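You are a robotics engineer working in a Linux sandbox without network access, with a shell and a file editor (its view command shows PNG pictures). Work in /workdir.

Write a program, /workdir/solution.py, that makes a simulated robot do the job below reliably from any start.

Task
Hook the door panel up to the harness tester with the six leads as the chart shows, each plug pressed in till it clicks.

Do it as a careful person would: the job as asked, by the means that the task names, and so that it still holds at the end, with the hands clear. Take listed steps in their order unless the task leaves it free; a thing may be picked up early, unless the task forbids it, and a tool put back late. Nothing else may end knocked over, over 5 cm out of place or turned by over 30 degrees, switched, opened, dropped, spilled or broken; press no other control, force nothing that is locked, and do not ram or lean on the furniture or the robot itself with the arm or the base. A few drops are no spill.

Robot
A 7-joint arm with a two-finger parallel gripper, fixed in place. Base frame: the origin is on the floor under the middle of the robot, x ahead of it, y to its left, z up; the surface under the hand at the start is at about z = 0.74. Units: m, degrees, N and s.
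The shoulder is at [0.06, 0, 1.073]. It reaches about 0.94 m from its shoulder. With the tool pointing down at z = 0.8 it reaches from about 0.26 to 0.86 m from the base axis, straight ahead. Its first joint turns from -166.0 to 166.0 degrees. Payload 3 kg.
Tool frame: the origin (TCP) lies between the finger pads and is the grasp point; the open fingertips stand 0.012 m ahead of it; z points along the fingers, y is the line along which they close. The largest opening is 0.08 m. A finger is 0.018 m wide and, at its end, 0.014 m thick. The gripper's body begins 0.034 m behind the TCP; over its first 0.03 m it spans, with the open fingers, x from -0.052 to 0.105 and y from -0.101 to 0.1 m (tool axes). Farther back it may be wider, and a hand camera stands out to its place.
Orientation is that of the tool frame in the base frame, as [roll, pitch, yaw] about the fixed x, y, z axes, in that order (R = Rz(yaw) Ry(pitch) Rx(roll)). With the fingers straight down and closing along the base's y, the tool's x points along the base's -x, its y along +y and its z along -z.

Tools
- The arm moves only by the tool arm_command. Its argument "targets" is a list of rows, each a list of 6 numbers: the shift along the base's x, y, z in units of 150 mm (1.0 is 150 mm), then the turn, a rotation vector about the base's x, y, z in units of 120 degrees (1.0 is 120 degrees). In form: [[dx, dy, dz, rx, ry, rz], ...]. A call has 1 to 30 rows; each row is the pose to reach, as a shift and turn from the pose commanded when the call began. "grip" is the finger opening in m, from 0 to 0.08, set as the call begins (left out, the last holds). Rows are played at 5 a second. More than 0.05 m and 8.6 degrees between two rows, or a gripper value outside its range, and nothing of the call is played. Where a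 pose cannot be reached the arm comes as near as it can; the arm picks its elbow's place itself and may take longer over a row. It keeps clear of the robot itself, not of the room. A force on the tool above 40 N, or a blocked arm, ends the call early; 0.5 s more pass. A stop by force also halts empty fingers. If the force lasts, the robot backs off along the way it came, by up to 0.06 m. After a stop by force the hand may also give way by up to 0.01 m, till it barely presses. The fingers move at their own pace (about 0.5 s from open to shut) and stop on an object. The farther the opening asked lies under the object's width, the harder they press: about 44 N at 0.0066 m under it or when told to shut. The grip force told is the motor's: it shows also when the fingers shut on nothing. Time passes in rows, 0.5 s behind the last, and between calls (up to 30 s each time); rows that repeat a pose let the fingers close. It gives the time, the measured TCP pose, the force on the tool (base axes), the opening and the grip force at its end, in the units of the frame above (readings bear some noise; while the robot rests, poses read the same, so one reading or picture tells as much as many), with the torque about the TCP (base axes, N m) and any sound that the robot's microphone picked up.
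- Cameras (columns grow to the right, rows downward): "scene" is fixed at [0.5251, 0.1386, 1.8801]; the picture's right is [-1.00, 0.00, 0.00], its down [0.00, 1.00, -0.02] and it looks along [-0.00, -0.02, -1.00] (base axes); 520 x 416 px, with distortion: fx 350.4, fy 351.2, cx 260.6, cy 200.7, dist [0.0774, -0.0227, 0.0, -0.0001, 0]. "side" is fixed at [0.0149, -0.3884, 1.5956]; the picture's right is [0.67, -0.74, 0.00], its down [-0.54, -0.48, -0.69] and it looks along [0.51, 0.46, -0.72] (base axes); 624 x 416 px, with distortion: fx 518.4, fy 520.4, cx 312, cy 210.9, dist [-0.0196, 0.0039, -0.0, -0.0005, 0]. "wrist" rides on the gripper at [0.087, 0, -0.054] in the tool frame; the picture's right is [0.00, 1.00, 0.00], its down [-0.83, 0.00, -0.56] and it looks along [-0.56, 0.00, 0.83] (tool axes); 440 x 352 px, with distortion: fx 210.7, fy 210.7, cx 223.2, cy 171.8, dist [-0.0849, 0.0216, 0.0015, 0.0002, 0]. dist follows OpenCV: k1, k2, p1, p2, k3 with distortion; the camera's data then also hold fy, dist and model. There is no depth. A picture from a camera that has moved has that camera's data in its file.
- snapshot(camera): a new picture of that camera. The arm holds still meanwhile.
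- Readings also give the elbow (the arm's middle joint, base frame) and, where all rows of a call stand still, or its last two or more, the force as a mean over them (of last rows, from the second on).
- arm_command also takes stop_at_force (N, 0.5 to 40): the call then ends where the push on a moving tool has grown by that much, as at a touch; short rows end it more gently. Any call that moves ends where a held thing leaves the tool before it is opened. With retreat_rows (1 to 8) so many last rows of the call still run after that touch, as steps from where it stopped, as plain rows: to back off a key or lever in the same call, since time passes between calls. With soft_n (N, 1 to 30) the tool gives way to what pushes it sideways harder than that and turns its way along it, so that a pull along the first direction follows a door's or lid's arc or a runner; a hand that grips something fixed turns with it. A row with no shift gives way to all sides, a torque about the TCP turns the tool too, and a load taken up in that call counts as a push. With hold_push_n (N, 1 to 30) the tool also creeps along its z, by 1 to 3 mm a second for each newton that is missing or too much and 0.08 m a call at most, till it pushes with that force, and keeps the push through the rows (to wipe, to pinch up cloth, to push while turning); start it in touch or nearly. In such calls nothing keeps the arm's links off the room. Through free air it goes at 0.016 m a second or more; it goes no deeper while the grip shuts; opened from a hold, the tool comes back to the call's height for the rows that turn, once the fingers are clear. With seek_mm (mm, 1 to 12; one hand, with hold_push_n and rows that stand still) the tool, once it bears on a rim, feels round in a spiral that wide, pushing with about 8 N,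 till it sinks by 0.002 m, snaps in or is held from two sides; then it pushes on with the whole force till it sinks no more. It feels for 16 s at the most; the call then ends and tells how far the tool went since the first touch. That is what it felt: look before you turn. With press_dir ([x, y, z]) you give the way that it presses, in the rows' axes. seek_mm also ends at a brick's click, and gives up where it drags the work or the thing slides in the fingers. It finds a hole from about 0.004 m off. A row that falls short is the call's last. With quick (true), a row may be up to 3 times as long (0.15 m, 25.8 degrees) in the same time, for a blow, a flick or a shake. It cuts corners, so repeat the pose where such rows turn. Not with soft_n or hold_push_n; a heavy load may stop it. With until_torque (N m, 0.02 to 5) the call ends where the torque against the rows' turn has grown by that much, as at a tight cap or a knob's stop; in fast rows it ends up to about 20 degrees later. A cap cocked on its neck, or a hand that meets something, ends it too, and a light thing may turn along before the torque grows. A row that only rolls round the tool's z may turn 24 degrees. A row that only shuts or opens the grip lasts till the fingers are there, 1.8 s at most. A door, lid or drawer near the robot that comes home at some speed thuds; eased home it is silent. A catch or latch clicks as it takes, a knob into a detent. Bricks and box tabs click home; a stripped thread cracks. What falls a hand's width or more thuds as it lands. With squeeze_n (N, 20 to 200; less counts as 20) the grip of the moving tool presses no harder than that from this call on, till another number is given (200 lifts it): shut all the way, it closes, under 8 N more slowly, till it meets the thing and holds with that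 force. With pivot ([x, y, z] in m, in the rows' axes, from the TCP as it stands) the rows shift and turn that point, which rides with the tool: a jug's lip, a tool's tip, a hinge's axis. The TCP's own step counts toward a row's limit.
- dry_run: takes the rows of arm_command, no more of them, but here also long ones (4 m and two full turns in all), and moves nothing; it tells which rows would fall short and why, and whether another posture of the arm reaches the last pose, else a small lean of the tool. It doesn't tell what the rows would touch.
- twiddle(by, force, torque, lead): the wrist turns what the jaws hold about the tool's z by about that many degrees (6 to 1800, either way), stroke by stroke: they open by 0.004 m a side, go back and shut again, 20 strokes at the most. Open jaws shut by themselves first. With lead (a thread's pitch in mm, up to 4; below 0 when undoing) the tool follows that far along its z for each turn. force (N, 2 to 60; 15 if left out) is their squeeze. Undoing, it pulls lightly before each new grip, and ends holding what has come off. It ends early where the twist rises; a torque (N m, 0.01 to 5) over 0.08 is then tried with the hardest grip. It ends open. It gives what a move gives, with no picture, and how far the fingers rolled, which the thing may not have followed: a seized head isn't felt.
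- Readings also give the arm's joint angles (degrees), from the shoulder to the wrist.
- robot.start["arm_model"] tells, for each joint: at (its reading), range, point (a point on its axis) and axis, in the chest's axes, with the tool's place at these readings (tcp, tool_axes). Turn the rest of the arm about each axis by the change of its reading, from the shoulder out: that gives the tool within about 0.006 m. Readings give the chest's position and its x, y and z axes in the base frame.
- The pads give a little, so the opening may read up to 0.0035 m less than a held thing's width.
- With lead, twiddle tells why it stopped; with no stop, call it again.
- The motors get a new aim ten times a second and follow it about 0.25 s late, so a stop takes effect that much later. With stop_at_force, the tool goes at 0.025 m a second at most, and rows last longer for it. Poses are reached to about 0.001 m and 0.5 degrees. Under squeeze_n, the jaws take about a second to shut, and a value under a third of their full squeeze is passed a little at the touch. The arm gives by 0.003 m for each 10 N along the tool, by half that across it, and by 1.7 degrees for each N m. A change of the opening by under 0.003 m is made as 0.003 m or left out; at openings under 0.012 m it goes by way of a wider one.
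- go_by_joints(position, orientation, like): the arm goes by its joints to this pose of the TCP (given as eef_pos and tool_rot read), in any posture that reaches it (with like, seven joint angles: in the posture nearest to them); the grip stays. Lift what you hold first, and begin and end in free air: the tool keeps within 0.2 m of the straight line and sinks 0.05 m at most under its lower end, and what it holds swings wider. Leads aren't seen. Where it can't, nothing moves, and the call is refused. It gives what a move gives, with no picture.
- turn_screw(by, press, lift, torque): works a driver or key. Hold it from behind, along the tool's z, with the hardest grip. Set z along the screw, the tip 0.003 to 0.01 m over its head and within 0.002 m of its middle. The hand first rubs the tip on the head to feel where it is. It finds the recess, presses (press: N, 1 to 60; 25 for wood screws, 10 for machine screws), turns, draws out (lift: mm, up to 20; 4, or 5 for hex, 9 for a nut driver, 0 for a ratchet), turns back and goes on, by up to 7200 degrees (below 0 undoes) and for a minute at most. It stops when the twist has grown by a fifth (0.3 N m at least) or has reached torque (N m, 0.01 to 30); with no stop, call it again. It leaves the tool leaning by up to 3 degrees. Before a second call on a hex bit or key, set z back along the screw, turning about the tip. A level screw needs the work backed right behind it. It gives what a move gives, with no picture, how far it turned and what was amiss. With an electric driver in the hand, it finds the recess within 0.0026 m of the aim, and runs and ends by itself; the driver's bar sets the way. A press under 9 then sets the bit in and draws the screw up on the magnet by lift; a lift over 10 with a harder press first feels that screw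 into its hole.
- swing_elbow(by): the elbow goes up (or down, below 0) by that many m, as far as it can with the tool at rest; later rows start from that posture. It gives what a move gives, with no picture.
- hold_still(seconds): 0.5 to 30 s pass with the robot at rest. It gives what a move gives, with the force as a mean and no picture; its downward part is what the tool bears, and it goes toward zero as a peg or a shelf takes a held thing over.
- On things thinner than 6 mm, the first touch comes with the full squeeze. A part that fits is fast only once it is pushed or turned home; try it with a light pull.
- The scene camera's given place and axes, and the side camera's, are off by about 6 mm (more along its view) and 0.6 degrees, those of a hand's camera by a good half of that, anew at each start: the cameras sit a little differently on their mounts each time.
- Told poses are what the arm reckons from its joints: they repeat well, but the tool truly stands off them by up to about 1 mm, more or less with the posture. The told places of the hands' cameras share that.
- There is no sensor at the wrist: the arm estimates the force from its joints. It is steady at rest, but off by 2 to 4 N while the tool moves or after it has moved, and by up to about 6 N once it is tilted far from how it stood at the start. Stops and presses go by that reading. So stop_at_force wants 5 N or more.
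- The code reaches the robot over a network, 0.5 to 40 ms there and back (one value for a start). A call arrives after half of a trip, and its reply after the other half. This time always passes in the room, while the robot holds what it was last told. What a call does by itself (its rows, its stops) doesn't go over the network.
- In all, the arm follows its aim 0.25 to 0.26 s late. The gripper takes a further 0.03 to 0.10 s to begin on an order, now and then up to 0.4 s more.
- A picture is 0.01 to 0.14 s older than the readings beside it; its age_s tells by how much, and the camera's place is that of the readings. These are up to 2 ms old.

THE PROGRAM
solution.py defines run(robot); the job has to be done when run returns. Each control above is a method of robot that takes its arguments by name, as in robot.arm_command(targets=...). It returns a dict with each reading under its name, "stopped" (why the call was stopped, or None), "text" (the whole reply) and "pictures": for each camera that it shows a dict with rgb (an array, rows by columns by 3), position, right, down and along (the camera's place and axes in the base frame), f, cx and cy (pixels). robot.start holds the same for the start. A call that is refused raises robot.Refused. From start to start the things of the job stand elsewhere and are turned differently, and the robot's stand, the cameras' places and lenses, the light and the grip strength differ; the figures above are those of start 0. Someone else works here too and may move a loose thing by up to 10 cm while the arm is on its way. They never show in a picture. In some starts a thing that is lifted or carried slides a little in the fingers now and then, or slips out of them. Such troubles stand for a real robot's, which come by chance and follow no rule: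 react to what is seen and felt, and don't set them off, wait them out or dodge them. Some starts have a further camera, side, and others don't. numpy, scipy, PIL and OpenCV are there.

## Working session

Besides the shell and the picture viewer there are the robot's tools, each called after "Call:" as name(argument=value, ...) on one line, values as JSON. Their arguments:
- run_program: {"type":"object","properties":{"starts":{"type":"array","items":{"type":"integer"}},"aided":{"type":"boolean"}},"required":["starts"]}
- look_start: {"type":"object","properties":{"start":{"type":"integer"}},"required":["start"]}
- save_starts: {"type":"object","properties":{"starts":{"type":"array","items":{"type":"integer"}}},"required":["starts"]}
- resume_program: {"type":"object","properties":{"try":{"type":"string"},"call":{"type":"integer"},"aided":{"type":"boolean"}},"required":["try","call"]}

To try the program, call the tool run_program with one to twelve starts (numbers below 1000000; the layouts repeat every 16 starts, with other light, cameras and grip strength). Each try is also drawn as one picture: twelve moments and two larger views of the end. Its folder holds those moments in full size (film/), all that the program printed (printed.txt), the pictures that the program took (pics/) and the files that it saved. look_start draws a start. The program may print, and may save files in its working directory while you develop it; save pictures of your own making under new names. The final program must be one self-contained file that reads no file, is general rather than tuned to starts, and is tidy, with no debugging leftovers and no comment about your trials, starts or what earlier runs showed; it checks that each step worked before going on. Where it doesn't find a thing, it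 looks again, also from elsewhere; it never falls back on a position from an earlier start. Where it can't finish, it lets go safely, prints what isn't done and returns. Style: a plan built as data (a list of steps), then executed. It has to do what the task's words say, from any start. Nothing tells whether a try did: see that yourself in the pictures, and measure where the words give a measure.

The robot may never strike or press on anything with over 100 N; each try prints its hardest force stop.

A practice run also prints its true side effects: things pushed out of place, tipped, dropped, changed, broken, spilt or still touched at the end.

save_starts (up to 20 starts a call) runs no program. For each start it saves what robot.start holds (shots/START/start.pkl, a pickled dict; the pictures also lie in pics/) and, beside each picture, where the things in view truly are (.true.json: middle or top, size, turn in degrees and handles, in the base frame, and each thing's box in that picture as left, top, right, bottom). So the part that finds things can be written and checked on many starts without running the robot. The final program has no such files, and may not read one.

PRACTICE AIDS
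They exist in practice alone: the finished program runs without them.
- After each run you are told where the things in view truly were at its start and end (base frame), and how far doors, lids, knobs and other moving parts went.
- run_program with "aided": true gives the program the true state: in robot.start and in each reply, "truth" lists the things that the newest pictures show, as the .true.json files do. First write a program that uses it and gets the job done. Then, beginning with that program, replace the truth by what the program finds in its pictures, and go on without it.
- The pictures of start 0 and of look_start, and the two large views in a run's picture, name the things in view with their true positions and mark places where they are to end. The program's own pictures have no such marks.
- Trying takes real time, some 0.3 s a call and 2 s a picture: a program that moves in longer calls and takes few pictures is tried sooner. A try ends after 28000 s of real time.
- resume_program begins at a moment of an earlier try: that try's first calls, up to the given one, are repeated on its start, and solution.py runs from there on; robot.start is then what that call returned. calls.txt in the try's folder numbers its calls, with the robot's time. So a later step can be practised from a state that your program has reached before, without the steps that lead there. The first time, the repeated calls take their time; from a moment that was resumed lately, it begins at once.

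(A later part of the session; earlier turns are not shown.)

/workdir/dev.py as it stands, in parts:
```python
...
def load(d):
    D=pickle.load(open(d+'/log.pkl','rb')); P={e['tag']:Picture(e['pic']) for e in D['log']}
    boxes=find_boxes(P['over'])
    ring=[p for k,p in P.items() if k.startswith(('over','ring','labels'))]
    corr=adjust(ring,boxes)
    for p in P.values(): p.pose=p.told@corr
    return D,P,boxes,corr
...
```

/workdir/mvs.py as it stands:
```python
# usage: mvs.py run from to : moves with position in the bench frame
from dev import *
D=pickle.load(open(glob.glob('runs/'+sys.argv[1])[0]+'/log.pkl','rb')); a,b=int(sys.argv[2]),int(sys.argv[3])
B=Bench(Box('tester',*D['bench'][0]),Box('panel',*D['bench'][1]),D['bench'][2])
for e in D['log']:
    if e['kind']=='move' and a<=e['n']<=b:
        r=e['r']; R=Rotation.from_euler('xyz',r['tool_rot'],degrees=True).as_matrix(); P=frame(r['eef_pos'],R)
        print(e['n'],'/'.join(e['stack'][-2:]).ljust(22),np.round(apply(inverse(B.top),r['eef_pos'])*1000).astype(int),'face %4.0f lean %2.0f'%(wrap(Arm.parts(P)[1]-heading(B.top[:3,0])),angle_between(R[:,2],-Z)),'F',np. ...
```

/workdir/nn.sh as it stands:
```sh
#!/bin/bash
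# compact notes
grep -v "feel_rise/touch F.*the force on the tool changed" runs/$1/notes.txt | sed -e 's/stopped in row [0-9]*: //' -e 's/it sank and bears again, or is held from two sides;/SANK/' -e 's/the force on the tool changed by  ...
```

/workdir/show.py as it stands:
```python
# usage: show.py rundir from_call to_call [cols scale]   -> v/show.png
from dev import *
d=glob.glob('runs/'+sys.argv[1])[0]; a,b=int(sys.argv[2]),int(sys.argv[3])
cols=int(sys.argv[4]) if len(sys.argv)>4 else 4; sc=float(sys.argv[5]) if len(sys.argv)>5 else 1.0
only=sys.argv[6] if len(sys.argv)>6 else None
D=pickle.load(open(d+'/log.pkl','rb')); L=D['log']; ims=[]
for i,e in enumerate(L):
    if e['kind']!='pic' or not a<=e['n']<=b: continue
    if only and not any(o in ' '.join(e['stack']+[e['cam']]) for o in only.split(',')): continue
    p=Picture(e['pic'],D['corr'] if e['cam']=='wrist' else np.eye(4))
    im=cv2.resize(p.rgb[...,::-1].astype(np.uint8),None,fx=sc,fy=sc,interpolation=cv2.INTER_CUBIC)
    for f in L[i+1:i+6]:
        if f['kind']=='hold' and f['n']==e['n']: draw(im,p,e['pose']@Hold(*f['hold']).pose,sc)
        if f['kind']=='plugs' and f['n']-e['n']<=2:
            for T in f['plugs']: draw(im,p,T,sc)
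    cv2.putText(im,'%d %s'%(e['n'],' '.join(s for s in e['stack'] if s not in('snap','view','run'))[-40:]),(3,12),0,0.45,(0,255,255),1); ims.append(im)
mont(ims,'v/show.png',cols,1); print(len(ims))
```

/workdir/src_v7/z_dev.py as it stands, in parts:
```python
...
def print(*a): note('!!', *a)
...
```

Call:
run_program(starts=[64,65,66,67,68,69,70,71,72,73,74,75])

```text
start 64: the program ran to its end; ended at 1121 s after 496 calls; force stops 0; side effects: none; picture: runs/055_start64/film.png
truly, at the start (base frame, m): red lead middle [0.433, 0.527, 0.745]; red plug middle [0.411, 0.418, 0.747], turned 69.0 degrees; red plug middle [0.451, 0.417, 0.747], turned -1.0 degrees; green lead middle [0.494, 0.555, 0.744]; green plug middle [0.529, 0.455, 0.747], turned -42.0 degrees; green plug middle [0.565, 0.463, 0.747], turned 117.0 degrees; white lead middle [0.645, 0.487, 0.743]; white plug middle [0.603, 0.382, 0.747], turned -175.0 degrees; white plug middle [0.642, 0.374, 0.747], turned -60.0 degrees; yellow lead middle [0.483, -0.266, 0.743]; yellow plug middle [0.46, -0.156, 0.747], turned 95.0 degrees; yellow plug middle [0.5, -0.155, 0.747], turned -156.0 degrees; orange lead middle [0.439, -0.184, 0.744]; orange plug middle [0.439, -0.072, 0.747], turned 70.0 degrees; orange plug middle [0.478, -0.083, 0.747], turned 105.0 degrees; blue lead middle [0.723, -0.23, 0.743]
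truly, at the end (base frame, m): red lead middle [0.492, 0.219, 0.83]; red plug middle [0.497, 0.287, 0.783], turned -5.0 degrees; red plug middle [0.574, 0.225, 0.809], turned -1.0 degrees; green lead middle [0.531, -0.012, 0.824]; green plug middle [0.577, 0.057, 0.809], turned 1.0 degrees; green plug middle [0.464, 0.009, 0.783], turned -5.0 degrees; white lead middle [0.524, 0.099, 0.794]; white plug middle [0.471, 0.065, 0.783], turned -5.0 degrees; white plug middle [0.575, 0.168, 0.809], turned -178.0 degrees; yellow lead middle [0.525, 0.191, 0.831]; yellow plug middle [0.573, 0.28, 0.809], turned -178.0 degrees; yellow plug middle [0.484, 0.176, 0.783], turned -7.0 degrees; orange lead middle [0.508, 0.072, 0.813]; orange plug middle [0.578, 0.0, 0.809], turned -179.0 degrees; orange plug middle [0.478, 0.12, 0.783], turned 173.0 degrees; blue lead middle [0.562, 0.185, 0.822]

start 65: the program ran to its end; ended at 1075 s after 500 calls; force stops 0; side effects: none; picture: runs/055_start65/film.png
truly, at the start (base frame, m): red lead middle [0.714, -0.033, 0.744]; red plug middle [0.613, -0.082, 0.747], turned 30.0 degrees; red plug middle [0.638, -0.114, 0.748], turned -142.0 degrees; green lead middle [0.734, -0.073, 0.744]; green plug middle [0.683, -0.179, 0.747], turned 115.0 degrees; green plug middle [0.726, -0.179, 0.747], turned 180.0 degrees; white lead middle [0.822, -0.178, 0.743]; white plug middle [0.78, -0.282, 0.747], turned -176.0 degrees; white plug middle [0.819, -0.29, 0.747], turned -61.0 degrees; yellow lead middle [0.124, -0.493, 0.743]; yellow plug middle [0.223, -0.44, 0.747], turned -112.0 degrees; yellow plug middle [0.236, -0.479, 0.747], turned 166.0 degrees; orange lead middle [0.215, -0.587, 0.743]; orange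 plug middle [0.304, -0.519, 0.747], turned -133.0 degrees; orange plug middle [0.322, -0.555, 0.747], turned 169.0 degrees; blue lead middle [0.287, -0.683, 0.743]
truly, at the end (base frame, m): red lead middle [0.617, -0.235, 0.823]; red plug middle [0.618, -0.324, 0.809], turned 129.0 degrees; red plug middle [0.565, -0.203, 0.783], turned -43.0 degrees; green lead middle [0.448, -0.399, 0.798]; green plug middle [0.375, -0.408, 0.783], turned 139.0 degrees; green plug middle [0.491, -0.435, 0.809], turned -51.0 degrees; white lead middle [0.48, -0.377, 0.799]; white plug middle [0.413, -0.368, 0.783], turned -41.0 degrees; white plug middle [0.575, -0.361, 0.809], turned 132.0 degrees; yellow lead middle [0.56, -0.285, 0.822]; yellow plug middle [0.489, -0.285, 0.783], turned -42.0 degrees; yellow plug middle [0.66, -0.288, 0.809], turned 132.0 degrees; orange lead middle [0.462, -0.39, 0.806]; orange plug middle [0.449, -0.471, 0.809], turned 130.0 degrees; orange plug middle [0.45, -0.326, 0.783], turned -43.0 degrees; blue lead middle [0.562, -0.344, 0.827]

start 66: the program ran to its end; ended at 1150 s after 519 calls; force stops 2, the hardest at 40 N; side effects: none; picture: runs/055_start66/film.png
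truly, at the start (base frame, m): red lead middle [0.047, 0.524, 0.743]; red plug middle [0.067, 0.414, 0.747], turned -125.0 degrees; red plug middle [0.105, 0.428, 0.747], turned -30.0 degrees; green lead middle [0.15, 0.628, 0.745]; green plug middle [0.175, 0.527, 0.747], turned 43.0 degrees; green plug middle [0.221, 0.531, 0.747], turned 33.0 degrees; white lead middle [0.163, 0.657, 0.744]; white plug middle [0.241, 0.577, 0.748], turned -37.0 degrees; white plug middle [0.264, 0.609, 0.747], turned 130.0 degrees; yellow lead middle [0.54, 0.044, 0.743]; yellow plug middle [0.43, 0.069, 0.747], turned -3.0 degrees; yellow plug middle [0.446, 0.106, 0.747], turned -61.0 degrees; orange lead middle [0.682, 0.094, 0.743]; orange plug middle [0.583, 0.147, 0.747], turned -18.0 degrees; orange plug middle [0.608, 0.178, 0.747], turned -77.0 degrees; blue lead middle [0.692, 0.251, 0.743]
truly, at the end (base frame, m): red lead middle [0.272, 0.468, 0.819]; red plug middle [0.351, 0.455, 0.809], turned -140.0 degrees; red plug middle [0.254, 0.427, 0.783], turned 42.0 degrees; green lead middle [0.482, 0.241, 0.824]; green plug middle [0.445, 0.222, 0.783], turned 43.0 degrees; green plug middle [0.465, 0.33, 0.809], turned -138.0 degrees; white lead middle [0.409, 0.323, 0.797]; white plug middle [0.407, 0.263, 0.783], turned 44.0 degrees; white plug middle [0.389, 0.413, 0.809], turned -135.0 degrees; yellow lead middle [0.332, 0.393, 0.814]; yellow plug middle [0.33, 0.345, 0.783], turned -137.0 degrees; yellow plug middle [0.314, 0.496, 0.809], turned -136.0 degrees; orange lead middle [0.419, 0.308, 0.836]; orange plug middle [0.502, 0.289, 0.809], turned -138.0 degrees; orange plug middle [0.369, 0.304, 0.783], turned -138.0 degrees; blue lead middle [0.357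, 0.319, 0.816]

start 67: the program ran to its end; ended at 1235 s after 564 calls; force stops 1, the hardest at 41 N; side effects: none; picture: runs/055_start67/film.png
truly, at the start (base frame, m): red lead middle [0.067, 0.562, 0.743]; red plug middle [0.17, 0.518, 0.747], turned -81.0 degrees; red plug middle [0.178, 0.557, 0.747], turned 25.0 degrees; green lead middle [0.227, 0.642, 0.743]; green plug middle [0.27, 0.539, 0.747], turned -131.0 degrees; green plug middle [0.304, 0.56, 0.747], turned -16.0 degrees; white lead middle [0.285, 0.724, 0.743]; white plug middle [0.326, 0.62, 0.747], turned -132.0 degrees; white plug middle [0.36, 0.641, 0.747], turned -17.0 degrees; yellow lead middle [0.669, 0.056, 0.744]; yellow plug middle [0.562, 0.088, 0.747], turned 65.0 degrees; yellow plug middle [0.579, 0.124, 0.747], turned -15.0 degrees; orange lead middle [0.708, 0.079, 0.744]; orange plug middle [0.657, 0.179, 0.747], turned 131.0 degrees; orange plug middle [0.695, 0.19, 0.747], turned 180.0 degrees; blue lead middle [0.775, 0.208, 0.743]
truly, at the end (base frame, m): red lead middle [0.369, 0.507, 0.834]; red plug middle [0.357, 0.452, 0.783], turned 42.0 degrees; red plug middle [0.467, 0.496, 0.809], turned 36.0 degrees; green lead middle [0.577, 0.29, 0.8]; green plug middle [0.572, 0.365, 0.809], turned 39.0 degrees; green plug middle [0.551, 0.25, 0.783], turned 46.0 degrees; white lead middle [0.525, 0.359, 0.814]; white plug middle [0.512, 0.291, 0.783], turned 46.0 degrees; white plug middle [0.502, 0.452, 0.809], turned -139.0 degrees; yellow lead middle [0.455, 0.464, 0.833]; yellow plug middle [0.432, 0.54, 0.809], turned -143.0 degrees; yellow plug middle [0.434, 0.371, 0.783], turned -136.0 degrees; orange lead middle [0.536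, 0.328, 0.819]; orange plug middle [0.607, 0.322, 0.809], turned 38.0 degrees; orange plug middle [0.473, 0.331, 0.783], turned 43.0 degrees; blue lead middle [0.484, 0.445, 0.831]

start 68: the program ran to its end; ended at 1087 s after 528 calls; force stops 0; side effects: none; picture: runs/055_start68/film.png
truly, at the start (base frame, m): red lead middle [-0.06, 0.713, 0.743]; red plug middle [0.038, 0.659, 0.747], turned 24.0 degrees; red plug middle [0.05, 0.697, 0.747], turned 151.0 degrees; green lead middle [0.053, 0.704, 0.748]; green plug middle [0.077, 0.596, 0.747], turned -72.0 degrees; green plug middle [0.114, 0.611, 0.747], turned 128.0 degrees; white lead middle [0.069, 0.8, 0.743]; white plug middle [0.173, 0.758, 0.747], turned -119.0 degrees; white plug middle [0.181, 0.797, 0.747], turned 64.0 degrees; yellow lead middle [0.515, 0.183, 0.743]; yellow plug middle [0.445, 0.271, 0.747], turned -41.0 degrees; yellow plug middle [0.48, 0.29, 0.747], turned -100.0 degrees; orange lead middle [0.65, 0.281, 0.743]; orange plug middle [0.544, 0.318, 0.747], turned -10.0 degrees; orange plug middle [0.564, 0.353, 0.747], turned -68.0 degrees; blue lead middle [0.75, 0.435, 0.743]
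truly, at the end (base frame, m): red lead middle [0.228, 0.654, 0.829]; red plug middle [0.213, 0.594, 0.783], turned 46.0 degrees; red plug middle [0.311, 0.642, 0.809], turned 38.0 degrees; green lead middle [0.438, 0.469, 0.816]; green plug middle [0.417, 0.402, 0.783], turned 48.0 degrees; green plug middle [0.419, 0.513, 0.809], turned 40.0 degrees; white lead middle [0.375, 0.526, 0.829]; white plug middle [0.377, 0.44, 0.783], turned 49.0 degrees; white plug middle [0.347, 0.599, 0.809], turned 39.0 degrees; yellow lead middle [0.28, 0.577, 0.823]; yellow plug middle [0.295, 0.517, 0.783], turned 47.0 degrees; yellow plug middle [0.275, 0.685, 0.809], turned -141.0 degrees; orange lead middle [0.375, 0.482, 0.82]; orange plug middle [0.455, 0.47, 0.809], turned -141.0 degrees; orange plug middle [0.336, 0.479, 0.783], turned 46.0 degrees; blue lead middle [0.354, 0.589, 0.827]

start 69: the program ran to its end; ended at 1443 s after 693 calls; force stops 3, the hardest at 40 N; side effects: none; picture: runs/055_start69/film.png
truly, at the start (base frame, m): red lead middle [0.035, 0.616, 0.743]; red plug middle [0.09, 0.519, 0.747], turned -106.0 degrees; red plug middle [0.12, 0.545, 0.747], turned -11.0 degrees; green lead middle [0.109, 0.666, 0.743]; green plug middle [0.159, 0.565, 0.747], turned -127.0 degrees; green plug middle [0.191, 0.589, 0.747], turned -11.0 degrees; white lead middle [0.205, 0.75, 0.743]; white plug middle [0.225, 0.639, 0.747], turned -143.0 degrees; white plug middle [0.262, 0.653, 0.747], turned -28.0 degrees; yellow lead middle [0.604, 0.086, 0.743]; yellow plug middle [0.548, 0.183, 0.747], turned -50.0 degrees; yellow plug middle [0.586, 0.197, 0.747], turned -108.0 degrees; orange lead middle [0.669, 0.209, 0.743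]; orange plug middle [0.578, 0.275, 0.747], turned -26.0 degrees; orange plug middle [0.606, 0.302, 0.747], turned -84.0 degrees; blue lead middle [0.756, 0.364, 0.743]
truly, at the end (base frame, m): red lead middle [0.29, 0.552, 0.825]; red plug middle [0.38, 0.54, 0.809], turned -136.0 degrees; red plug middle [0.253, 0.506, 0.783], turned 50.0 degrees; green lead middle [0.505, 0.375, 0.818]; green plug middle [0.471, 0.331, 0.783], turned 53.0 degrees; green plug middle [0.498, 0.42, 0.809], turned 44.0 degrees; white lead middle [0.438, 0.417, 0.798]; white plug middle [0.428, 0.366, 0.783], turned 53.0 degrees; white plug middle [0.419, 0.5, 0.809], turned -135.0 degrees; yellow lead middle [0.322, 0.495, 0.822]; yellow plug middle [0.34, 0.437, 0.783], turned 51.0 degrees; yellow plug middle [0.342, 0.58, 0.809], turned -134.0 degrees; orange lead middle [0.441, 0.393, 0.818]; orange plug middle [0.536, 0.38, 0.809], turned -136.0 degrees; orange plug middle [0.384, 0.401, 0.783], turned 51.0 degrees; blue lead middle [0.372, 0.429, 0.818]

start 70: the program ran to its end; ended at 1124 s after 515 calls; force stops 1, the hardest at 41 N; side effects: none; picture: runs/055_start70/film.png
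truly, at the start (base frame, m): red lead middle [0.046, 0.597, 0.744]; red plug middle [0.054, 0.485, 0.748], turned -73.0 degrees; red plug middle [0.098, 0.497, 0.748], turned -73.0 degrees; green lead middle [0.065, 0.584, 0.745]; green plug middle [0.162, 0.523, 0.747], turned -167.0 degrees; green plug middle [0.173, 0.564, 0.747], turned -57.0 degrees; white lead middle [0.318, 0.695, 0.743]; white plug middle [0.401, 0.619, 0.747], turned -106.0 degrees; white plug middle [0.422, 0.653, 0.747], turned 9.0 degrees; yellow lead middle [0.476, -0.031, 0.743]; yellow plug middle [0.434, 0.073, 0.747], turned -41.0 degrees; yellow plug middle [0.473, 0.081, 0.747], turned 15.0 degrees; orange lead middle [0.604, 0.092, 0.743]; orange plug middle [0.501, 0.135, 0.747], turned -13.0 degrees; orange plug middle [0.523, 0.169, 0.747], turned -71.0 degrees; blue lead middle [0.681, 0.153, 0.743]
truly, at the end (base frame, m): red lead middle [0.282, 0.475, 0.827]; red plug middle [0.358, 0.447, 0.809], turned -136.0 degrees; red plug middle [0.247, 0.441, 0.783], turned 45.0 degrees; green lead middle [0.478, 0.267, 0.799]; green plug middle [0.449, 0.247, 0.783], turned 47.0 degrees; green plug middle [0.48, 0.331, 0.809], turned -134.0 degrees; white lead middle [0.436, 0.305, 0.813]; white plug middle [0.399, 0.408, 0.809], turned 47.0 degrees; white plug middle [0.41, 0.285, 0.783], turned 47.0 degrees; yellow lead middle [0.333, 0.386, 0.815]; yellow plug middle [0.328, 0.364, 0.783], turned -134.0 degrees; yellow plug middle [0.318, 0.485, 0.809], turned -132.0 degrees; orange lead middle [0.454, 0.32, 0.83]; orange plug middle [0.521, 0.293, 0.809], turned -133.0 degrees; orange plug middle [0.369, 0.325, 0.783], turned -133.0 degrees; blue lead middle [0.347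, 0.41, 0.83]

start 71: the program ran to its end; ended at 1835 s after 868 calls; force stops 0; side effects: none; picture: runs/055_start71/film.png
truly, at the start (base frame, m): red lead middle [0.064, 0.615, 0.743]; red plug middle [0.168, 0.572, 0.747], turned 132.0 degrees; red plug middle [0.176, 0.612, 0.747], turned -143.0 degrees; green lead middle [0.192, 0.619, 0.743]; green plug middle [0.196, 0.508, 0.747], turned 80.0 degrees; green plug middle [0.227, 0.534, 0.747], turned -162.0 degrees; white lead middle [0.212, 0.743, 0.743]; white plug middle [0.283, 0.656, 0.747], turned -114.0 degrees; white plug middle [0.309, 0.687, 0.747], turned 1.0 degrees; yellow lead middle [0.635, 0.056, 0.744]; yellow plug middle [0.567, 0.145, 0.747], turned 40.0 degrees; yellow plug middle [0.592, 0.158, 0.747], turned -39.0 degrees; orange lead middle [0.615, 0.128, 0.743]; orange plug middle [0.543, 0.215, 0.747], turned 111.0 degrees; orange plug middle [0.578, 0.233, 0.747], turned 155.0 degrees; blue lead middle [0.818, 0.302, 0.743]
truly, at the end (base frame, m): red lead middle [0.348, 0.463, 0.839]; red plug middle [0.411, 0.5, 0.809], turned -140.0 degrees; red plug middle [0.286, 0.482, 0.783], turned 49.0 degrees; green lead middle [0.472, 0.292, 0.85]; green plug middle [0.519, 0.371, 0.809], turned -141.0 degrees; green plug middle [0.499, 0.301, 0.783], turned -131.0 degrees; white lead middle [0.426, 0.425, 0.804]; white plug middle [0.457, 0.337, 0.783], turned -128.0 degrees; white plug middle [0.447, 0.457, 0.809], turned -138.0 degrees; yellow lead middle [0.402, 0.483, 0.838]; yellow plug middle [0.375, 0.543, 0.809], turned -142.0 degrees; yellow plug middle [0.372, 0.409, 0.783], turned -130.0 degrees; orange lead middle [0.499, 0.377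, 0.817]; orange plug middle [0.554, 0.328, 0.81], turned -140.0 degrees; orange plug middle [0.414, 0.373, 0.783], turned 50.0 degrees; blue lead middle [0.402, 0.423, 0.809]

start 72: the program ran to its end; ended at 1254 s after 579 calls; force stops 0; side effects: none; picture: runs/055_start72/film.png
truly, at the start (base frame, m): red lead middle [-0.047, 0.591, 0.743]; red plug middle [0.019, 0.495, 0.747], turned 161.0 degrees; red plug middle [0.039, 0.53, 0.747], turned -40.0 degrees; green lead middle [0.037, 0.647, 0.743]; green plug middle [0.115, 0.569, 0.747], turned -44.0 degrees; green plug middle [0.139, 0.597, 0.747], turned 144.0 degrees; white lead middle [0.128, 0.749, 0.743]; white plug middle [0.214, 0.678, 0.747], turned -103.0 degrees; white plug middle [0.234, 0.713, 0.747], turned 12.0 degrees; yellow lead middle [0.518, 0.042, 0.743]; yellow plug middle [0.417, 0.091, 0.747], turned -16.0 degrees; yellow plug middle [0.441, 0.123, 0.747], turned -74.0 degrees; orange lead middle [0.546, 0.165, 0.743]; orange plug middle [0.449, 0.223, 0.747], turned -21.0 degrees; orange plug middle [0.476, 0.253, 0.747], turned -79.0 degrees; blue lead middle [0.63, 0.235, 0.743]
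truly, at the end (base frame, m): red lead middle [0.213, 0.521, 0.816]; red plug middle [0.195, 0.478, 0.783], turned 42.0 degrees; red plug middle [0.307, 0.503, 0.809], turned 44.0 degrees; green lead middle [0.444, 0.306, 0.82]; green plug middle [0.391, 0.278, 0.783], turned 45.0 degrees; green plug middle [0.426, 0.385, 0.809], turned -135.0 degrees; white lead middle [0.353, 0.374, 0.789]; white plug middle [0.352, 0.318, 0.783], turned 46.0 degrees; white plug middle [0.346, 0.464, 0.809], turned -135.0 degrees; yellow lead middle [0.216, 0.475, 0.836]; yellow plug middle [0.274, 0.398, 0.783], turned -137.0 degrees; yellow plug middle [0.268, 0.543, 0.809], turned 47.0 degrees; orange lead middle [0.379, 0.359, 0.831]; orange plug middle [0.313, 0.358, 0.783], turned 44.0 degrees; orange plug middle [0.466, 0.345, 0.809], turned -135.0 degrees; blue lead middle [0.286, 0.454, 0.83]

start 73: the program ran to its end; ended at 1139 s after 523 calls; force stops 2, the hardest at 40 N; side effects: none; picture: runs/055_start73/film.png
truly, at the start (base frame, m): red lead middle [0.312, 0.489, 0.743]; red plug middle [0.296, 0.372, 0.747], turned 113.0 degrees; red plug middle [0.345, 0.389, 0.747], turned -75.0 degrees; green lead middle [0.404, 0.473, 0.743]; green plug middle [0.415, 0.364, 0.747], turned -155.0 degrees; green plug middle [0.454, 0.371, 0.747], turned 8.0 degrees; white lead middle [0.586, 0.43, 0.743]; white plug middle [0.627, 0.325, 0.747], turned -132.0 degrees; white plug middle [0.661, 0.346, 0.747], turned -17.0 degrees; yellow lead middle [0.299, -0.223, 0.743]; yellow plug middle [0.299, -0.111, 0.747], turned -80.0 degrees; yellow plug middle [0.338, -0.118, 0.747], turned -138.0 degrees; orange lead middle [0.469, -0.258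, 0.743]; orange plug middle [0.423, -0.156, 0.747], turned -56.0 degrees; orange plug middle [0.462, -0.146, 0.747], turned -114.0 degrees; blue lead middle [0.586, -0.276, 0.743]
truly, at the end (base frame, m): red lead middle [0.482, 0.271, 0.835]; red plug middle [0.437, 0.252, 0.783], turned -3.0 degrees; red plug middle [0.538, 0.19, 0.809], turned -5.0 degrees; green lead middle [0.498, -0.016, 0.816]; green plug middle [0.426, -0.027, 0.783], turned -1.0 degrees; green plug middle [0.528, 0.022, 0.81], turned -3.0 degrees; white lead middle [0.481, 0.059, 0.796]; white plug middle [0.428, 0.028, 0.783], turned -2.0 degrees; white plug middle [0.535, 0.134, 0.809], turned 178.0 degrees; yellow lead middle [0.46, 0.177, 0.818]; yellow plug middle [0.433, 0.14, 0.783], turned 177.0 degrees; yellow plug middle [0.541, 0.246, 0.809], turned 178.0 degrees; orange lead middle [0.461, 0.043, 0.812]; orange plug middle [0.526, -0.033, 0.809], turned 177.0 degrees; orange plug middle [0.431, 0.084, 0.783], turned 177.0 degrees; blue lead middle [0.512, 0.131, 0.822]

start 74: the program ran to its end; ended at 1119 s after 540 calls; force stops 2, the hardest at 40 N; side effects: none; picture: runs/055_start74/film.png
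truly, at the start (base frame, m): red lead middle [0.503, 0.445, 0.743]; red plug middle [0.527, 0.335, 0.747], turned -123.0 degrees; red plug middle [0.564, 0.351, 0.747], turned -28.0 degrees; green lead middle [0.632, 0.469, 0.744]; green plug middle [0.613, 0.349, 0.747], turned 99.0 degrees; green plug middle [0.656, 0.37, 0.748], turned -99.0 degrees; white lead middle [0.688, 0.402, 0.743]; white plug middle [0.687, 0.291, 0.747], turned -89.0 degrees; white plug middle [0.728, 0.296, 0.747], turned -87.0 degrees; yellow lead middle [0.502, -0.318, 0.744]; yellow plug middle [0.464, -0.211, 0.747], turned 64.0 degrees; yellow plug middle [0.504, -0.208, 0.747], turned -75.0 degrees; orange lead middle [0.541, -0.339, 0.744]; orange plug middle [0.556, -0.227, 0.747], turned 119.0 degrees; orange plug middle [0.594, -0.24, 0.747], turned 166.0 degrees; blue lead middle [0.828, -0.219, 0.743]
truly, at the end (base frame, m): red lead middle [0.586, 0.119, 0.848]; red plug middle [0.668, 0.13, 0.809], turned 178.0 degrees; red plug middle [0.572, 0.173, 0.783], turned -7.0 degrees; green lead middle [0.618, -0.112, 0.821]; green plug middle [0.547, -0.106, 0.783], turned -5.0 degrees; green plug middle [0.667, -0.038, 0.809], turned 180.0 degrees; white lead middle [0.628, 0.005, 0.821]; white plug middle [0.552, -0.05, 0.783], turned -3.0 degrees; white plug middle [0.668, 0.074, 0.809], turned 1.0 degrees; yellow lead middle [0.638, 0.115, 0.833]; yellow plug middle [0.668, 0.186, 0.809], turned 178.0 degrees; yellow plug middle [0.562, 0.062, 0.783], turned 175.0 degrees; orange lead middle [0.611, -0.029, 0.811]; orange plug middle [0.557, 0.006, 0.783], turned 175.0 degrees; orange plug middle [0.667, -0.094, 0.809], turned 0.0 degrees; blue lead middle [0.642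, 0.113, 0.83]

start 75: the program ran to its end; ended at 1075 s after 518 calls; force stops 2, the hardest at 42 N; side effects: none; picture: runs/055_start75/film.png
truly, at the start (base frame, m): red lead middle [0.17, 0.69, 0.743]; red plug middle [0.197, 0.582, 0.747], turned -122.0 degrees; red plug middle [0.234, 0.599, 0.747], turned -26.0 degrees; green lead middle [0.228, 0.722, 0.743]; green plug middle [0.285, 0.625, 0.747], turned -123.0 degrees; green plug middle [0.315, 0.651, 0.747], turned -8.0 degrees; white lead middle [0.328, 0.796, 0.743]; white plug middle [0.422, 0.735, 0.747], turned -96.0 degrees; white plug middle [0.437, 0.772, 0.747], turned 19.0 degrees; yellow lead middle [0.685, 0.121, 0.743]; yellow plug middle [0.598, 0.192, 0.747], turned -30.0 degrees; yellow plug middle [0.629, 0.218, 0.747], turned -88.0 degrees; orange lead middle [0.759, 0.134, 0.743]; orange plug middle [0.692, 0.223, 0.747], turned -43.0 degrees; orange plug middle [0.727, 0.241, 0.747], turned -101.0 degrees; blue lead middle [0.866, 0.247, 0.743]
truly, at the end (base frame, m): red lead middle [0.414, 0.459, 0.85]; red plug middle [0.481, 0.513, 0.809], turned -129.0 degrees; red plug middle [0.372, 0.489, 0.783], turned 44.0 degrees; green lead middle [0.597, 0.348, 0.795]; green plug middle [0.568, 0.289, 0.783], turned 46.0 degrees; green plug middle [0.615, 0.411, 0.809], turned 53.0 degrees; white lead middle [0.551, 0.403, 0.816]; white plug middle [0.528, 0.329, 0.783], turned 46.0 degrees; white plug middle [0.525, 0.479, 0.809], turned 53.0 degrees; yellow lead middle [0.469, 0.485, 0.819]; yellow plug middle [0.436, 0.546, 0.809], turned -128.0 degrees; yellow plug middle [0.45, 0.409, 0.783], turned -135.0 degrees; orange lead middle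 [0.565, 0.38, 0.809]; orange plug middle [0.659, 0.377, 0.809], turned -128.0 degrees; orange plug middle [0.489, 0.369, 0.783], turned 44.0 degrees; blue lead middle [0.473, 0.443, 0.818]
```

```bash
cd /workdir; for n in 64 65 66 67 68 69 70 71 72 73 74 75; do echo "#### $n"; grep -E '^(!!|END)' runs/055_start$n/notes.txt | cut -c1-170; done
```

```text
#### 64
!! blue lead into tester socket 4: the arm stopped: stopped in row 4: the held thing left the tool; the commanded pose is now the measured one
!! yellow lead into panel socket 3: held like this, the plug cannot go into its socket
!! All twelve plugs have clicked home.
END seated 12 t 1121 cpu 53
#### 65
!! green lead into panel socket 6: the plug has not gone home
!! green lead into panel socket 6: the arm stopped: stopped in row 3: the held thing left the tool; the commanded pose is now the measured one
!! All twelve plugs have clicked home.
END seated 12 t 1075 cpu 52
#### 66
!! green lead into panel socket 6: the fingers stand at 0.0000 m: the plug is askew or has slipped out
!! green lead into tester socket 5: the arm fell short
!! All twelve plugs have clicked home.
END seated 12 t 1150 cpu 55
#### 67
!! red lead into tester socket 2: the plug did not go into its socket
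!! All twelve plugs have clicked home.
END seated 12 t 1235 cpu 54
#### 68
!! white lead into tester socket 3: something was in the way
!! white lead into tester socket 3: something was in the way
!! white lead into tester socket 3: the plug has to be laid elsewhere first
!! green lead into panel socket 6: something was in the way
!! All twelve plugs have clicked home.
END seated 12 t 1087 cpu 52
#### 69
!! blue lead into tester socket 4: something was in the way
!! green lead into tester socket 5: the fingers closed to 0.0000 m, which is no plug
!! green lead into tester socket 5: something was in the way
!! green lead into tester socket 5: the fingers missed the cable
!! green lead into tester socket 5: there is no wall to stand the plug up against
!! All twelve plugs have clicked home.
END seated 12 t 1443 cpu 59
#### 70
!! orange lead into panel socket 4: held like this, the plug cannot go into its socket
!! All twelve plugs have clicked home.
END seated 12 t 1124 cpu 53
#### 71
!! green lead into panel socket 6: the arm stopped: stopped in row 4: the held thing left the tool; the commanded pose is now the measured one
!! green lead into tester socket 5: the hand is caught in the leads
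!! get the hand clear: the hand is caught in the leads
!! the tester has been shifted by 0.031 m
!! the panel has been shifted by 0.002 m
!! yellow lead into tester socket 1: something was in the way
!! yellow lead into panel socket 3: the arm stopped: stopped in row 3: the held thing left the tool; the commanded pose is now the measured one
!! yellow lead into panel socket 3: the fingers stand at 0.0220 m: the plug is askew or has slipped out
!! the green plug has come out of panel socket 6
!! green lead into panel socket 6: no loose green plug was found
!! green lead into panel socket 6: no loose green plug was found
!! green lead into panel socket 6: the plug has to be laid elsewhere first
!! while putting the lead down: the arm stopped: stopped in row 13: the force on the tool changed by as much as was asked; the commanded pose now lies on the row's line, 
!! All twelve plugs have clicked home.
END seated 12 t 1835 cpu 84
#### 72
!! yellow lead into tester socket 1: held like this, the plug cannot go into its socket
!! All twelve plugs have clicked home.
END seated 12 t 1254 cpu 63
#### 73
!! blue lead into panel socket 2: held like this, the plug cannot go into its socket
!! blue lead into panel socket 2: the fingers stand at 0.0224 m: the plug is askew or has slipped out
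!! All twelve plugs have clicked home.
END seated 12 t 1139 cpu 57
#### 74
!! blue lead into panel socket 2: the plug has to be laid elsewhere first
!! blue lead into panel socket 2: the plug is no longer where it lay
!! blue lead into panel socket 2: the plug has to be laid elsewhere first
!! orange lead into tester socket 6: the fingers stand at 0.0000 m: the plug is askew or has slipped out
!! All twelve plugs have clicked home.
END seated 12 t 1119 cpu 56
#### 75
!! white lead into panel socket 5: the fingers stand at 0.0000 m: the plug is askew or has slipped out
!! the panel has been shifted by 0.001 m
!! blue lead into panel socket 2: held like this, the plug cannot go into its socket
!! the panel has been shifted by 0.001 m
!! All twelve plugs have clicked home.
END seated 12 t 1075 cpu 51
```

```bash
cd /workdir; ./ns.sh 055_start71 | cut -c1-900
```

```text
wP5@22 g60/w/l30 h57,ov182? h5,ov86 h5,ov94 SNAP LT(0.26,-0.1)
wT3@52 g60/w/l30 h56,ov163? h8,ov71 h9,ov63 SNAP LT(0.25,0.0)
bP2@80 g60/w/l30 h56,ov140? h7,ov58 h22,ov69 SNAP LT(0.28,0.1)
bT4@110 g-90/w/l0 h-88,ov183! h-10,ov106 h-13,ov94 SNAP LT(0.34,-0.1)
rP1@138 g60/w/l30 h57,ov170? h6,ov85 h6,ov80 SNAP LT(0.34,-0.0)
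rT2@167 g-90/w/l0 h-92,ov213! h-11,ov111 h-10,ov110 SNAP LT(0.30,-0.4)
gP6@194 g60/w/l30 [204 fetch/pick the held thing left the tool; the commanded pose is] !!the arm stopped: the held thing left the tool; the
gP6@212 g60/w/l30 h56,ov158? h7,ov61 h7,ov60 SNAP LT(0.26,-0.3)
gT5@242 U g90/n/l0 h92,ov253? h23,ov93 h24,ov103 | cable@267 -159 | swept@271 -145 h25,ov101 | cable@272 -154 | swept@276 145 h25,ov101 | cable@277 -159 | swept@281 -35 h25,ov101 | cable@282 -154 sank f1.4 snap f-0.5 T:is_out [299 shed/touch the force on the tool changed by as much as was ask] | shed@299 T:is_out | shed@301 T:is_out [303 shed/touch the force on the tool changed by as much as was ask] | shed@303 T:is_out | shed@305 T:is_out !!the hand is caught in the leads T:is_out | shed@309 T:is_out | shed@312 T:is_out [314 shed/touch the force on the tool changed by as much as was ask] | shed@314 T:is_out | shed@316 T:is_out | !! get the hand clear: the hand is caught in the leads
gT5@317 [318 park/travel pop] U | !! the tester has been shifted by 0.031 m | !! the panel has been shifted by 0.002 m f2.6 [333 settle/draw_out pop] | drawn out@333 h10,ov198 SNAP LT(0.29,-0.5)
yT1@343 g60/w/l30 T:come_round T:come_round !!something was in the way
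yT1@360 g90/w/l0 T:come_round T:come_round h90,ov221? h11,ov81 h11,ov100 SNAP LT(0.32,-0.0)
yP3@393 g70/w/l20 [407 fetch/pick the held thing left the tool; the commanded pose is] !!the arm stopped: the held thing left the tool; the U
yP3@417 g-90/w/l0 !!the fingers stand at 0.0220 m: the plug is askew o | put down at [-0.36,0.08] call 430
yP3@438 g60/w/l30 h58,ov151? h5,ov74 h7,ov39 | cable@459 0 | swept@463 0 h7,ov36 | cable@464 -65 | swept@468 -35 h7,ov30 SNAP LT(0.33,-0.1)
oT6@476 U g40/w/l35 T:come_round h48,ov47 h3,ov20 h5,ov23 | cable@502 165 | swept@506 -180 h6,ov25 | cable@507 20 | swept@511 35 h5,ov28 | cable@512 175 | swept@516 145 h5,ov26 | cable@517 170 [521 seat/enter [2.0,-4.0,-7.7]] h12,ov76 | cable@525 165 | swept@529 -180 h13,ov73 | cable@530 165 | swept@534 145 h13,ov72 | cable@535 150 | swept@539 35 h13,ov75 | cable@540 165 sank f5.3 snap f-0.5
oP4@556 g80/w/l10 h78,ov184? h12,ov58 h14,ov48 SNAP LT(0.33,0.0) | !! the green plug has come out of panel socket 6
gP6@593 fNone !!no loose green plug was found
gP6@645 f-0.5 [659 lay_anew/draw_out pop] | drawn out@659 h9,ov148 | cable@665 -165 | swept@669 -180 h9,ov151 | cable@670 15 | swept@674 0 h9,ov141 | cable@675 10 | swept@679 145 h9,ov138 | cable@680 15 SNAP LT(0.28,-0.4) | laid anew@688 !!no loose green plug was found
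gP6@736 f-0.2 [750 lay_anew/draw_out pop] | drawn out@750 h11,ov157 | cable@756 15 | swept@760 145 h12,ov156 | cable@761 15 | swept@765 0 h11,ov155 | cable@766 10 | swept@770 -145 h12,ov151 | cable@771 5 SNAP LT(0.27,-0.4) | laid anew@779 | no grasp [[0.224,0.041,0.009]] | pinched [0.121,0.0,0.004] opening 0.0024 call 797 !!the plug has to be laid elsewhere first [799 put_down/carry the force on the tool changed by as much as was ask] | !! while putting the lead down: the arm stopped: TOUCHd; the commanded pose now lies on the row's line,as far 
gP6@806 g80/n/l13 h73,ov260? h15,ov104 h18,ov93 T:enter sank h19,ov79 T:enter sank f6.3 snap f-0.0 U | !! All twelve plugs have clicked home. | END seated 12 t 1835 cpu 84
```

```bash
cd /workdir; python mvs.py 055_start71 283 322 | cut -c1-200; python show.py 055_start71 255 330 4 1.0
```

```text
283 seat/enter             [ 95 114 110] face  177 lean 25 F [0 0 0] op 14.4 t 612  
284 enter/touch            [ 95 115  90] face  177 lean 25 F [1 0 0] op 14.4 t 614  
285 enter/touch            [101  99  92] face  177 lean 25 F [ 0 -1 -1] op 14.4 t 615  
286 seat/enter             [102 100  80] face  178 lean 27 F [ 2 -2  0] op 14.4 t 618 stopped in row 5: it sank and bears agai 
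287 seat/release           [102 100  80] face  178 lean 27 F [ 2 -1  0] op 27.2 t 619  
288 seat/thumb             [ 90 100 113] face  177 lean  0 F [0 1 0] op 27.2 t 620  
289 seat/thumb             [ 89 100 113] face  177 lean  0 F [-1  1  1] op 8.4 t 622  
290 feel_rise/touch        [ 90 101 102] face  177 lean  0 F [0 0 2] op 8.4 t 625 stopped in row 16: the force on the tool 
291 seat/thumb             [ 90 101 100] face  177 lean  0 F [-8 -7 28] op 9.2 t 627  snap
292 thumb/ease             [ 90 101 100] face  177 lean  0 F [-2 -1 11] op 8.8 t 628  
293 seat/thumb             [ 90 101 100] face  177 lean  0 F [ 0 -1  3] op 8.4 t 629  
294 feel_rise/touch        [ 90 100 100] face  177 lean  0 F [-1 -1  1] op 8.4 t 630 stopped in row 4: the force on the tool  
295 seat/thumb             [ 90 100 104] face  177 lean  0 F [ 0 -2  0] op 8.4 t 631  
296 thumb/release          [ 90 100 104] face  177 lean  0 F [ 0 -2  0] op 26.4 t 632  
297 let_go/touch           [ 89 100 138] face  177 lean  0 F [1 0 0] op 26.4 t 634  
298 is_out/touch           [ 89 100 159] face  177 lean  0 F [ 0  0 -3] op 26.4 t 636 stopped in row 1: the force on the tool  
299 shed/touch             [ 53  41 134] face -155 lean  0 F [ 2  0 -1] op 26.4 t 641 stopped in row 10: the force on the tool 
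300 is_out/touch           [ 53  41 145] face -155 lean  0 F [ 3  0 -3] op 26.4 t 642 stopped in row 1: the force on the tool  
301 shed/touch             [107 137 133] face   77 lean  0 F [ 0 -1 -2] op 26.4 t 653  
302 is_out/touch           [107 136 176] face   77 lean  0 F [-2 -2 -3] op 26.4 t 656 stopped in row 2: the force on the tool  
303 shed/touch             [ 22 109 131] face  137 lean  0 F [ 5 -3 -1] op 26.4 t 662 stopped in row 15: the force on the tool 
304 is_out/touch           [ 26 107 140] face  137 lean  0 F [ 5 -5 -3] op 26.4 t 664 stopped in row 1: the force on the tool  
305 shed/touch             [164  62 134] face    7 lean  0 F [0 4 0] op 26.8 t 673  
306 is_out/touch           [156  61 198] face    7 lean  1 F [ -1   5 -11] op 26.8 t 677 stopped in row 3: the force on the tool  
307 recover/ease           [157  61 196] face    7 lean  1 F [-2  3 -5] op 26.8 t 678  
308 is_out/touch           [155  61 197] face    7 lean  1 F [ 0  6 -7] op 26.8 t 679 stopped in row 1: the force on the tool  
309 shed/touch             [ 46 133 135] face  107 lean  0 F [ 0 -3 -2] op 26.4 t 688  
310 is_out/touch           [ 50 130 157] face  107 lean  0 F [ 0 -5 -2] op 26.4 t 690 stopped in row 2: the force on the tool  
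311 shed/touch             [161  54 134] face    1 lean  0 F [0 0 0] op 26.4 t 698  
312 shed/touch             [146   0 133] face  -36 lean  0 F [ 0  4 -2] op 26.4 t 701  
313 is_out/touch           [144   2 182] face  -36 lean  0 F [ 1  4 -6] op 26.8 t 704 stopped in row 2: the force on the tool  
314 shed/touch             [ 65 131 132] face  101 lean  0 F [ 3 -6  0] op 26.0 t 716 stopped in row 29: the force on the tool 
315 is_out/touch           [ 67 129 158] face  102 lean  1 F [ 0 -4  0] op 26.4 t 718 stopped in row 2: the force on the tool  
316 shed/touch             [148  -2 133] face  -38 lean  0 F [1 0 0] op 26.4 t 728  
317 is_out/touch           [141   1 212] face  -37 lean  1 F [-1  5 -7] op 26.8 t 732 stopped in row 3: the force on the tool  
318 park/travel            [  3   2 413] face   87 lean  0 F [ 0 -1  0] op 26.4 t 738  pop
319 park/untwist           [  0   4 410] face   88 lean  0 F [0 0 0] op 26.4 t 740  
320 look_at/travel         [  5 143 284] face   80 lean 15 F [-1 -2  0] op 79.6 t 743  
322 look_at/travel         [182 113 283] face   80 lean 15 F [ 0  0 -2] op 79.6 t 746  
8
```

View /workdir/v/show.png

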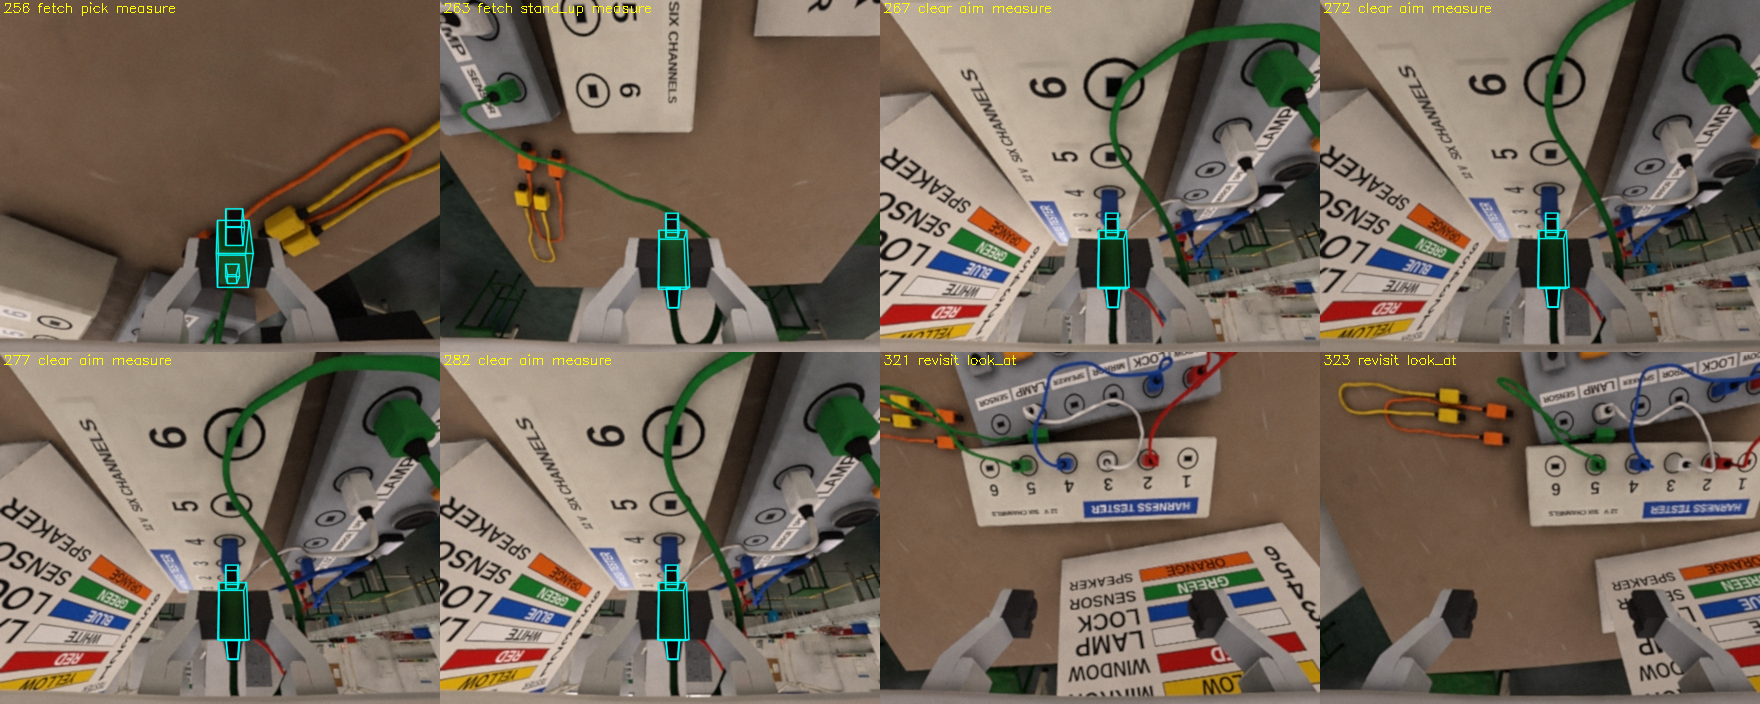

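```bash
cd /workdir; ls runs/055_start71/film; python - <<'E'
import pickle
D=pickle.load(open('/workdir/runs/055_start71/log.pkl','rb'))
print({e['cam'] for e in D['log'] if e['kind']=='pic'})
D=pickle.load(open('/workdir/runs/050_start47/log.pkl','rb'))
print({e['cam'] for e in D['log'] if e['kind']=='pic'})
E
grep -l "shed@" runs/*/notes.txt; for r in $(grep -l "shed@" runs/05*/notes.txt | cut -d/ -f2); do echo "## $r"; ./ns.sh $r | grep shed@ | cut -c1-600; done
```

```text
00_0s.png
01_61s.png
02_102s.png
03_178s.png
04_294s.png
05_462s.png
06_642s.png
07_882s.png
08_1093s.png
09_1356s.png
10_1593s.png
11_1835s.png
{'scene', 'wrist', 'side'}
{'scene', 'wrist', 'side'}
runs/054_start53/notes.txt
runs/054_start61/notes.txt
runs/055_start71/notes.txt
## 054_start53
rP1@737 U fNone | no grasp [[-0.018,0.049,0.015]] | pinched [0.108,0.0,0.004] opening 0.0024 call 768 !!the plug has to be laid elsewhere first T:is_out T:shed | shed@771 T:is_out T:shed | shed@773 T:is_out T:shed | shed@775 T:is_out T:shed | shed@777 T:is_out | !! while putting the lead down: the hand is caught in the leads | !! the tester has been shifted by 0.013 m
## 054_start61
bT4@161 g60/w/l30 h55,ov162? [175 fetch/stand_up ] h10,ov50 h13,ov75 | cable@181 -142 | swept@185 -145 h13,ov91 SNAP LF(0.14,-4.1) f-0.0 T:let_go T:is_out T:shed | shed@199
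rT2@229 g60/n/l32 !!something was in the way | shed@248 | shed@250 | shed@252 | shed@254 | !! get the hand clear: the hand is caught in the leads
## 055_start71
gT5@242 U g90/n/l0 h92,ov253? h23,ov93 h24,ov103 | cable@267 -159 | swept@271 -145 h25,ov101 | cable@272 -154 | swept@276 145 h25,ov101 | cable@277 -159 | swept@281 -35 h25,ov101 | cable@282 -154 sank f1.4 snap f-0.5 T:is_out [299 shed/touch the force on the tool changed by as much as was ask] | shed@299 T:is_out | shed@301 T:is_out [303 shed/touch the force on the tool changed by as much as was ask] | shed@303 T:is_out | shed@305 T:is_out !!the hand is caught in the leads T:is_out | shed@309 T:is_out | shed@312 T:is_out [314 shed/touch the force on the tool changed by as much as was ask] | sh
```

```bash
cd /workdir; python - <<'E'
import cv2
im=cv2.imread('runs/055_start71/film/06_642s.png'); print(im.shape)
cv2.imwrite('v/f.png',cv2.resize(im,None,fx=2,fy=2,interpolation=cv2.INTER_CUBIC))
E
python mvs.py 054_start61 192 202 | cut -c1-160; python mvs.py 054_start61 240 256 | cut -c1-160; grep -n "T:is_out\|is_out" runs/050_*/notes.txt | cut -c1-140 | head -30
```

```text
(400, 640, 3)
192 seat/thumb             [ 36  95 113] face  -92 lean  0 F [-2  2 -1] op 29.3 t 415  
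193 seat/thumb             [ 35  95 113] face  -92 lean  0 F [-1  2  0] op 8.5 t 416  
194 feel_rise/touch        [ 35  96 101] face  -92 lean  0 F [0 3 1] op 8.5 t 420 stopped in row 17: the force on the tool 
195 seat/thumb             [ 36  96 105] face  -92 lean  0 F [ 0  2 -2] op 8.5 t 421  
196 thumb/release          [ 36  96 105] face  -92 lean  0 F [ 0  2 -2] op 27.4 t 422  
197 let_go/touch           [ 37  95 135] face  -92 lean  0 F [-1  3 -4] op 27.4 t 424 stopped in row 1: the force on the tool  
198 is_out/touch           [ 36  96 138] face  -92 lean  0 F [-2  1  1] op 27.4 t 425 stopped in row 1: the force on the tool  
199 shed/touch             [ 36  71 134] face  -92 lean  0 F [-2  4 -4] op 27.4 t 428 stopped in row 3: the force on the tool  
200 is_out/touch           [ 36  70 261] face  -92 lean  0 F [-3  1 -1] op 27.4 t 433  
201 look_at/travel         [-273    3  164] face  164 lean 15 F [-3  2 -1] op 79.9 t 438  
240 pick/travel            [-283  -59   64] face   -5 lean 32 F [-2  4  1] op 26.5 t 520  
242 pick/come_round        [-288  -62   55] face  157 lean 32 F [-4  1 -2] op 26.5 t 524  
243 pick/come_round        [-293  -65   43] face  -41 lean 32 F [-2  2  2] op 26.5 t 529  
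244 pick/come_round        [-293  -66   42] face  -15 lean 32 F [ 0  2 -1] op 26.5 t 531  
245 come_round/touch       [-300  -69   32] face  -14 lean 32 F [-1  2  1] op 26.5 t 532  
246 let_go/touch           [-281  -68   60] face  -14 lean 32 F [-1  2  0] op 26.5 t 534  
247 is_out/touch           [-281  -68   60] face  -14 lean 32 F [-1  2  0] op 26.5 t 534  
248 shed/touch             [-255  -62   82] face -119 lean 23 F [-2  0  0] op 26.5 t 538  
249 is_out/touch           [-255  -63   86] face -118 lean 23 F [-2  2  0] op 26.5 t 539  
250 shed/touch             [-253  -63   88] face -119 lean 22 F [-3  2  1] op 26.5 t 540  
251 is_out/touch           [-253  -64   92] face -119 lean 22 F [-2  2  0] op 26.5 t 541  
252 shed/touch             [-251  -64   94] face -118 lean 22 F [-2  2 -1] op 26.5 t 542  
253 is_out/touch           [-250  -64   98] face -118 lean 22 F [-2  3 -1] op 26.5 t 542  
254 shed/touch             [-250  -65   99] face -118 lean 22 F [-2  3  0] op 26.5 t 543  
255 is_out/touch           [-249  -66  102] face -118 lean 21 F [-3  2 -1] op 26.5 t 544  
256 park/travel            [-249  -66  104] face -118 lean 21 F [-3  3 -1] op 26.5 t 545  
```

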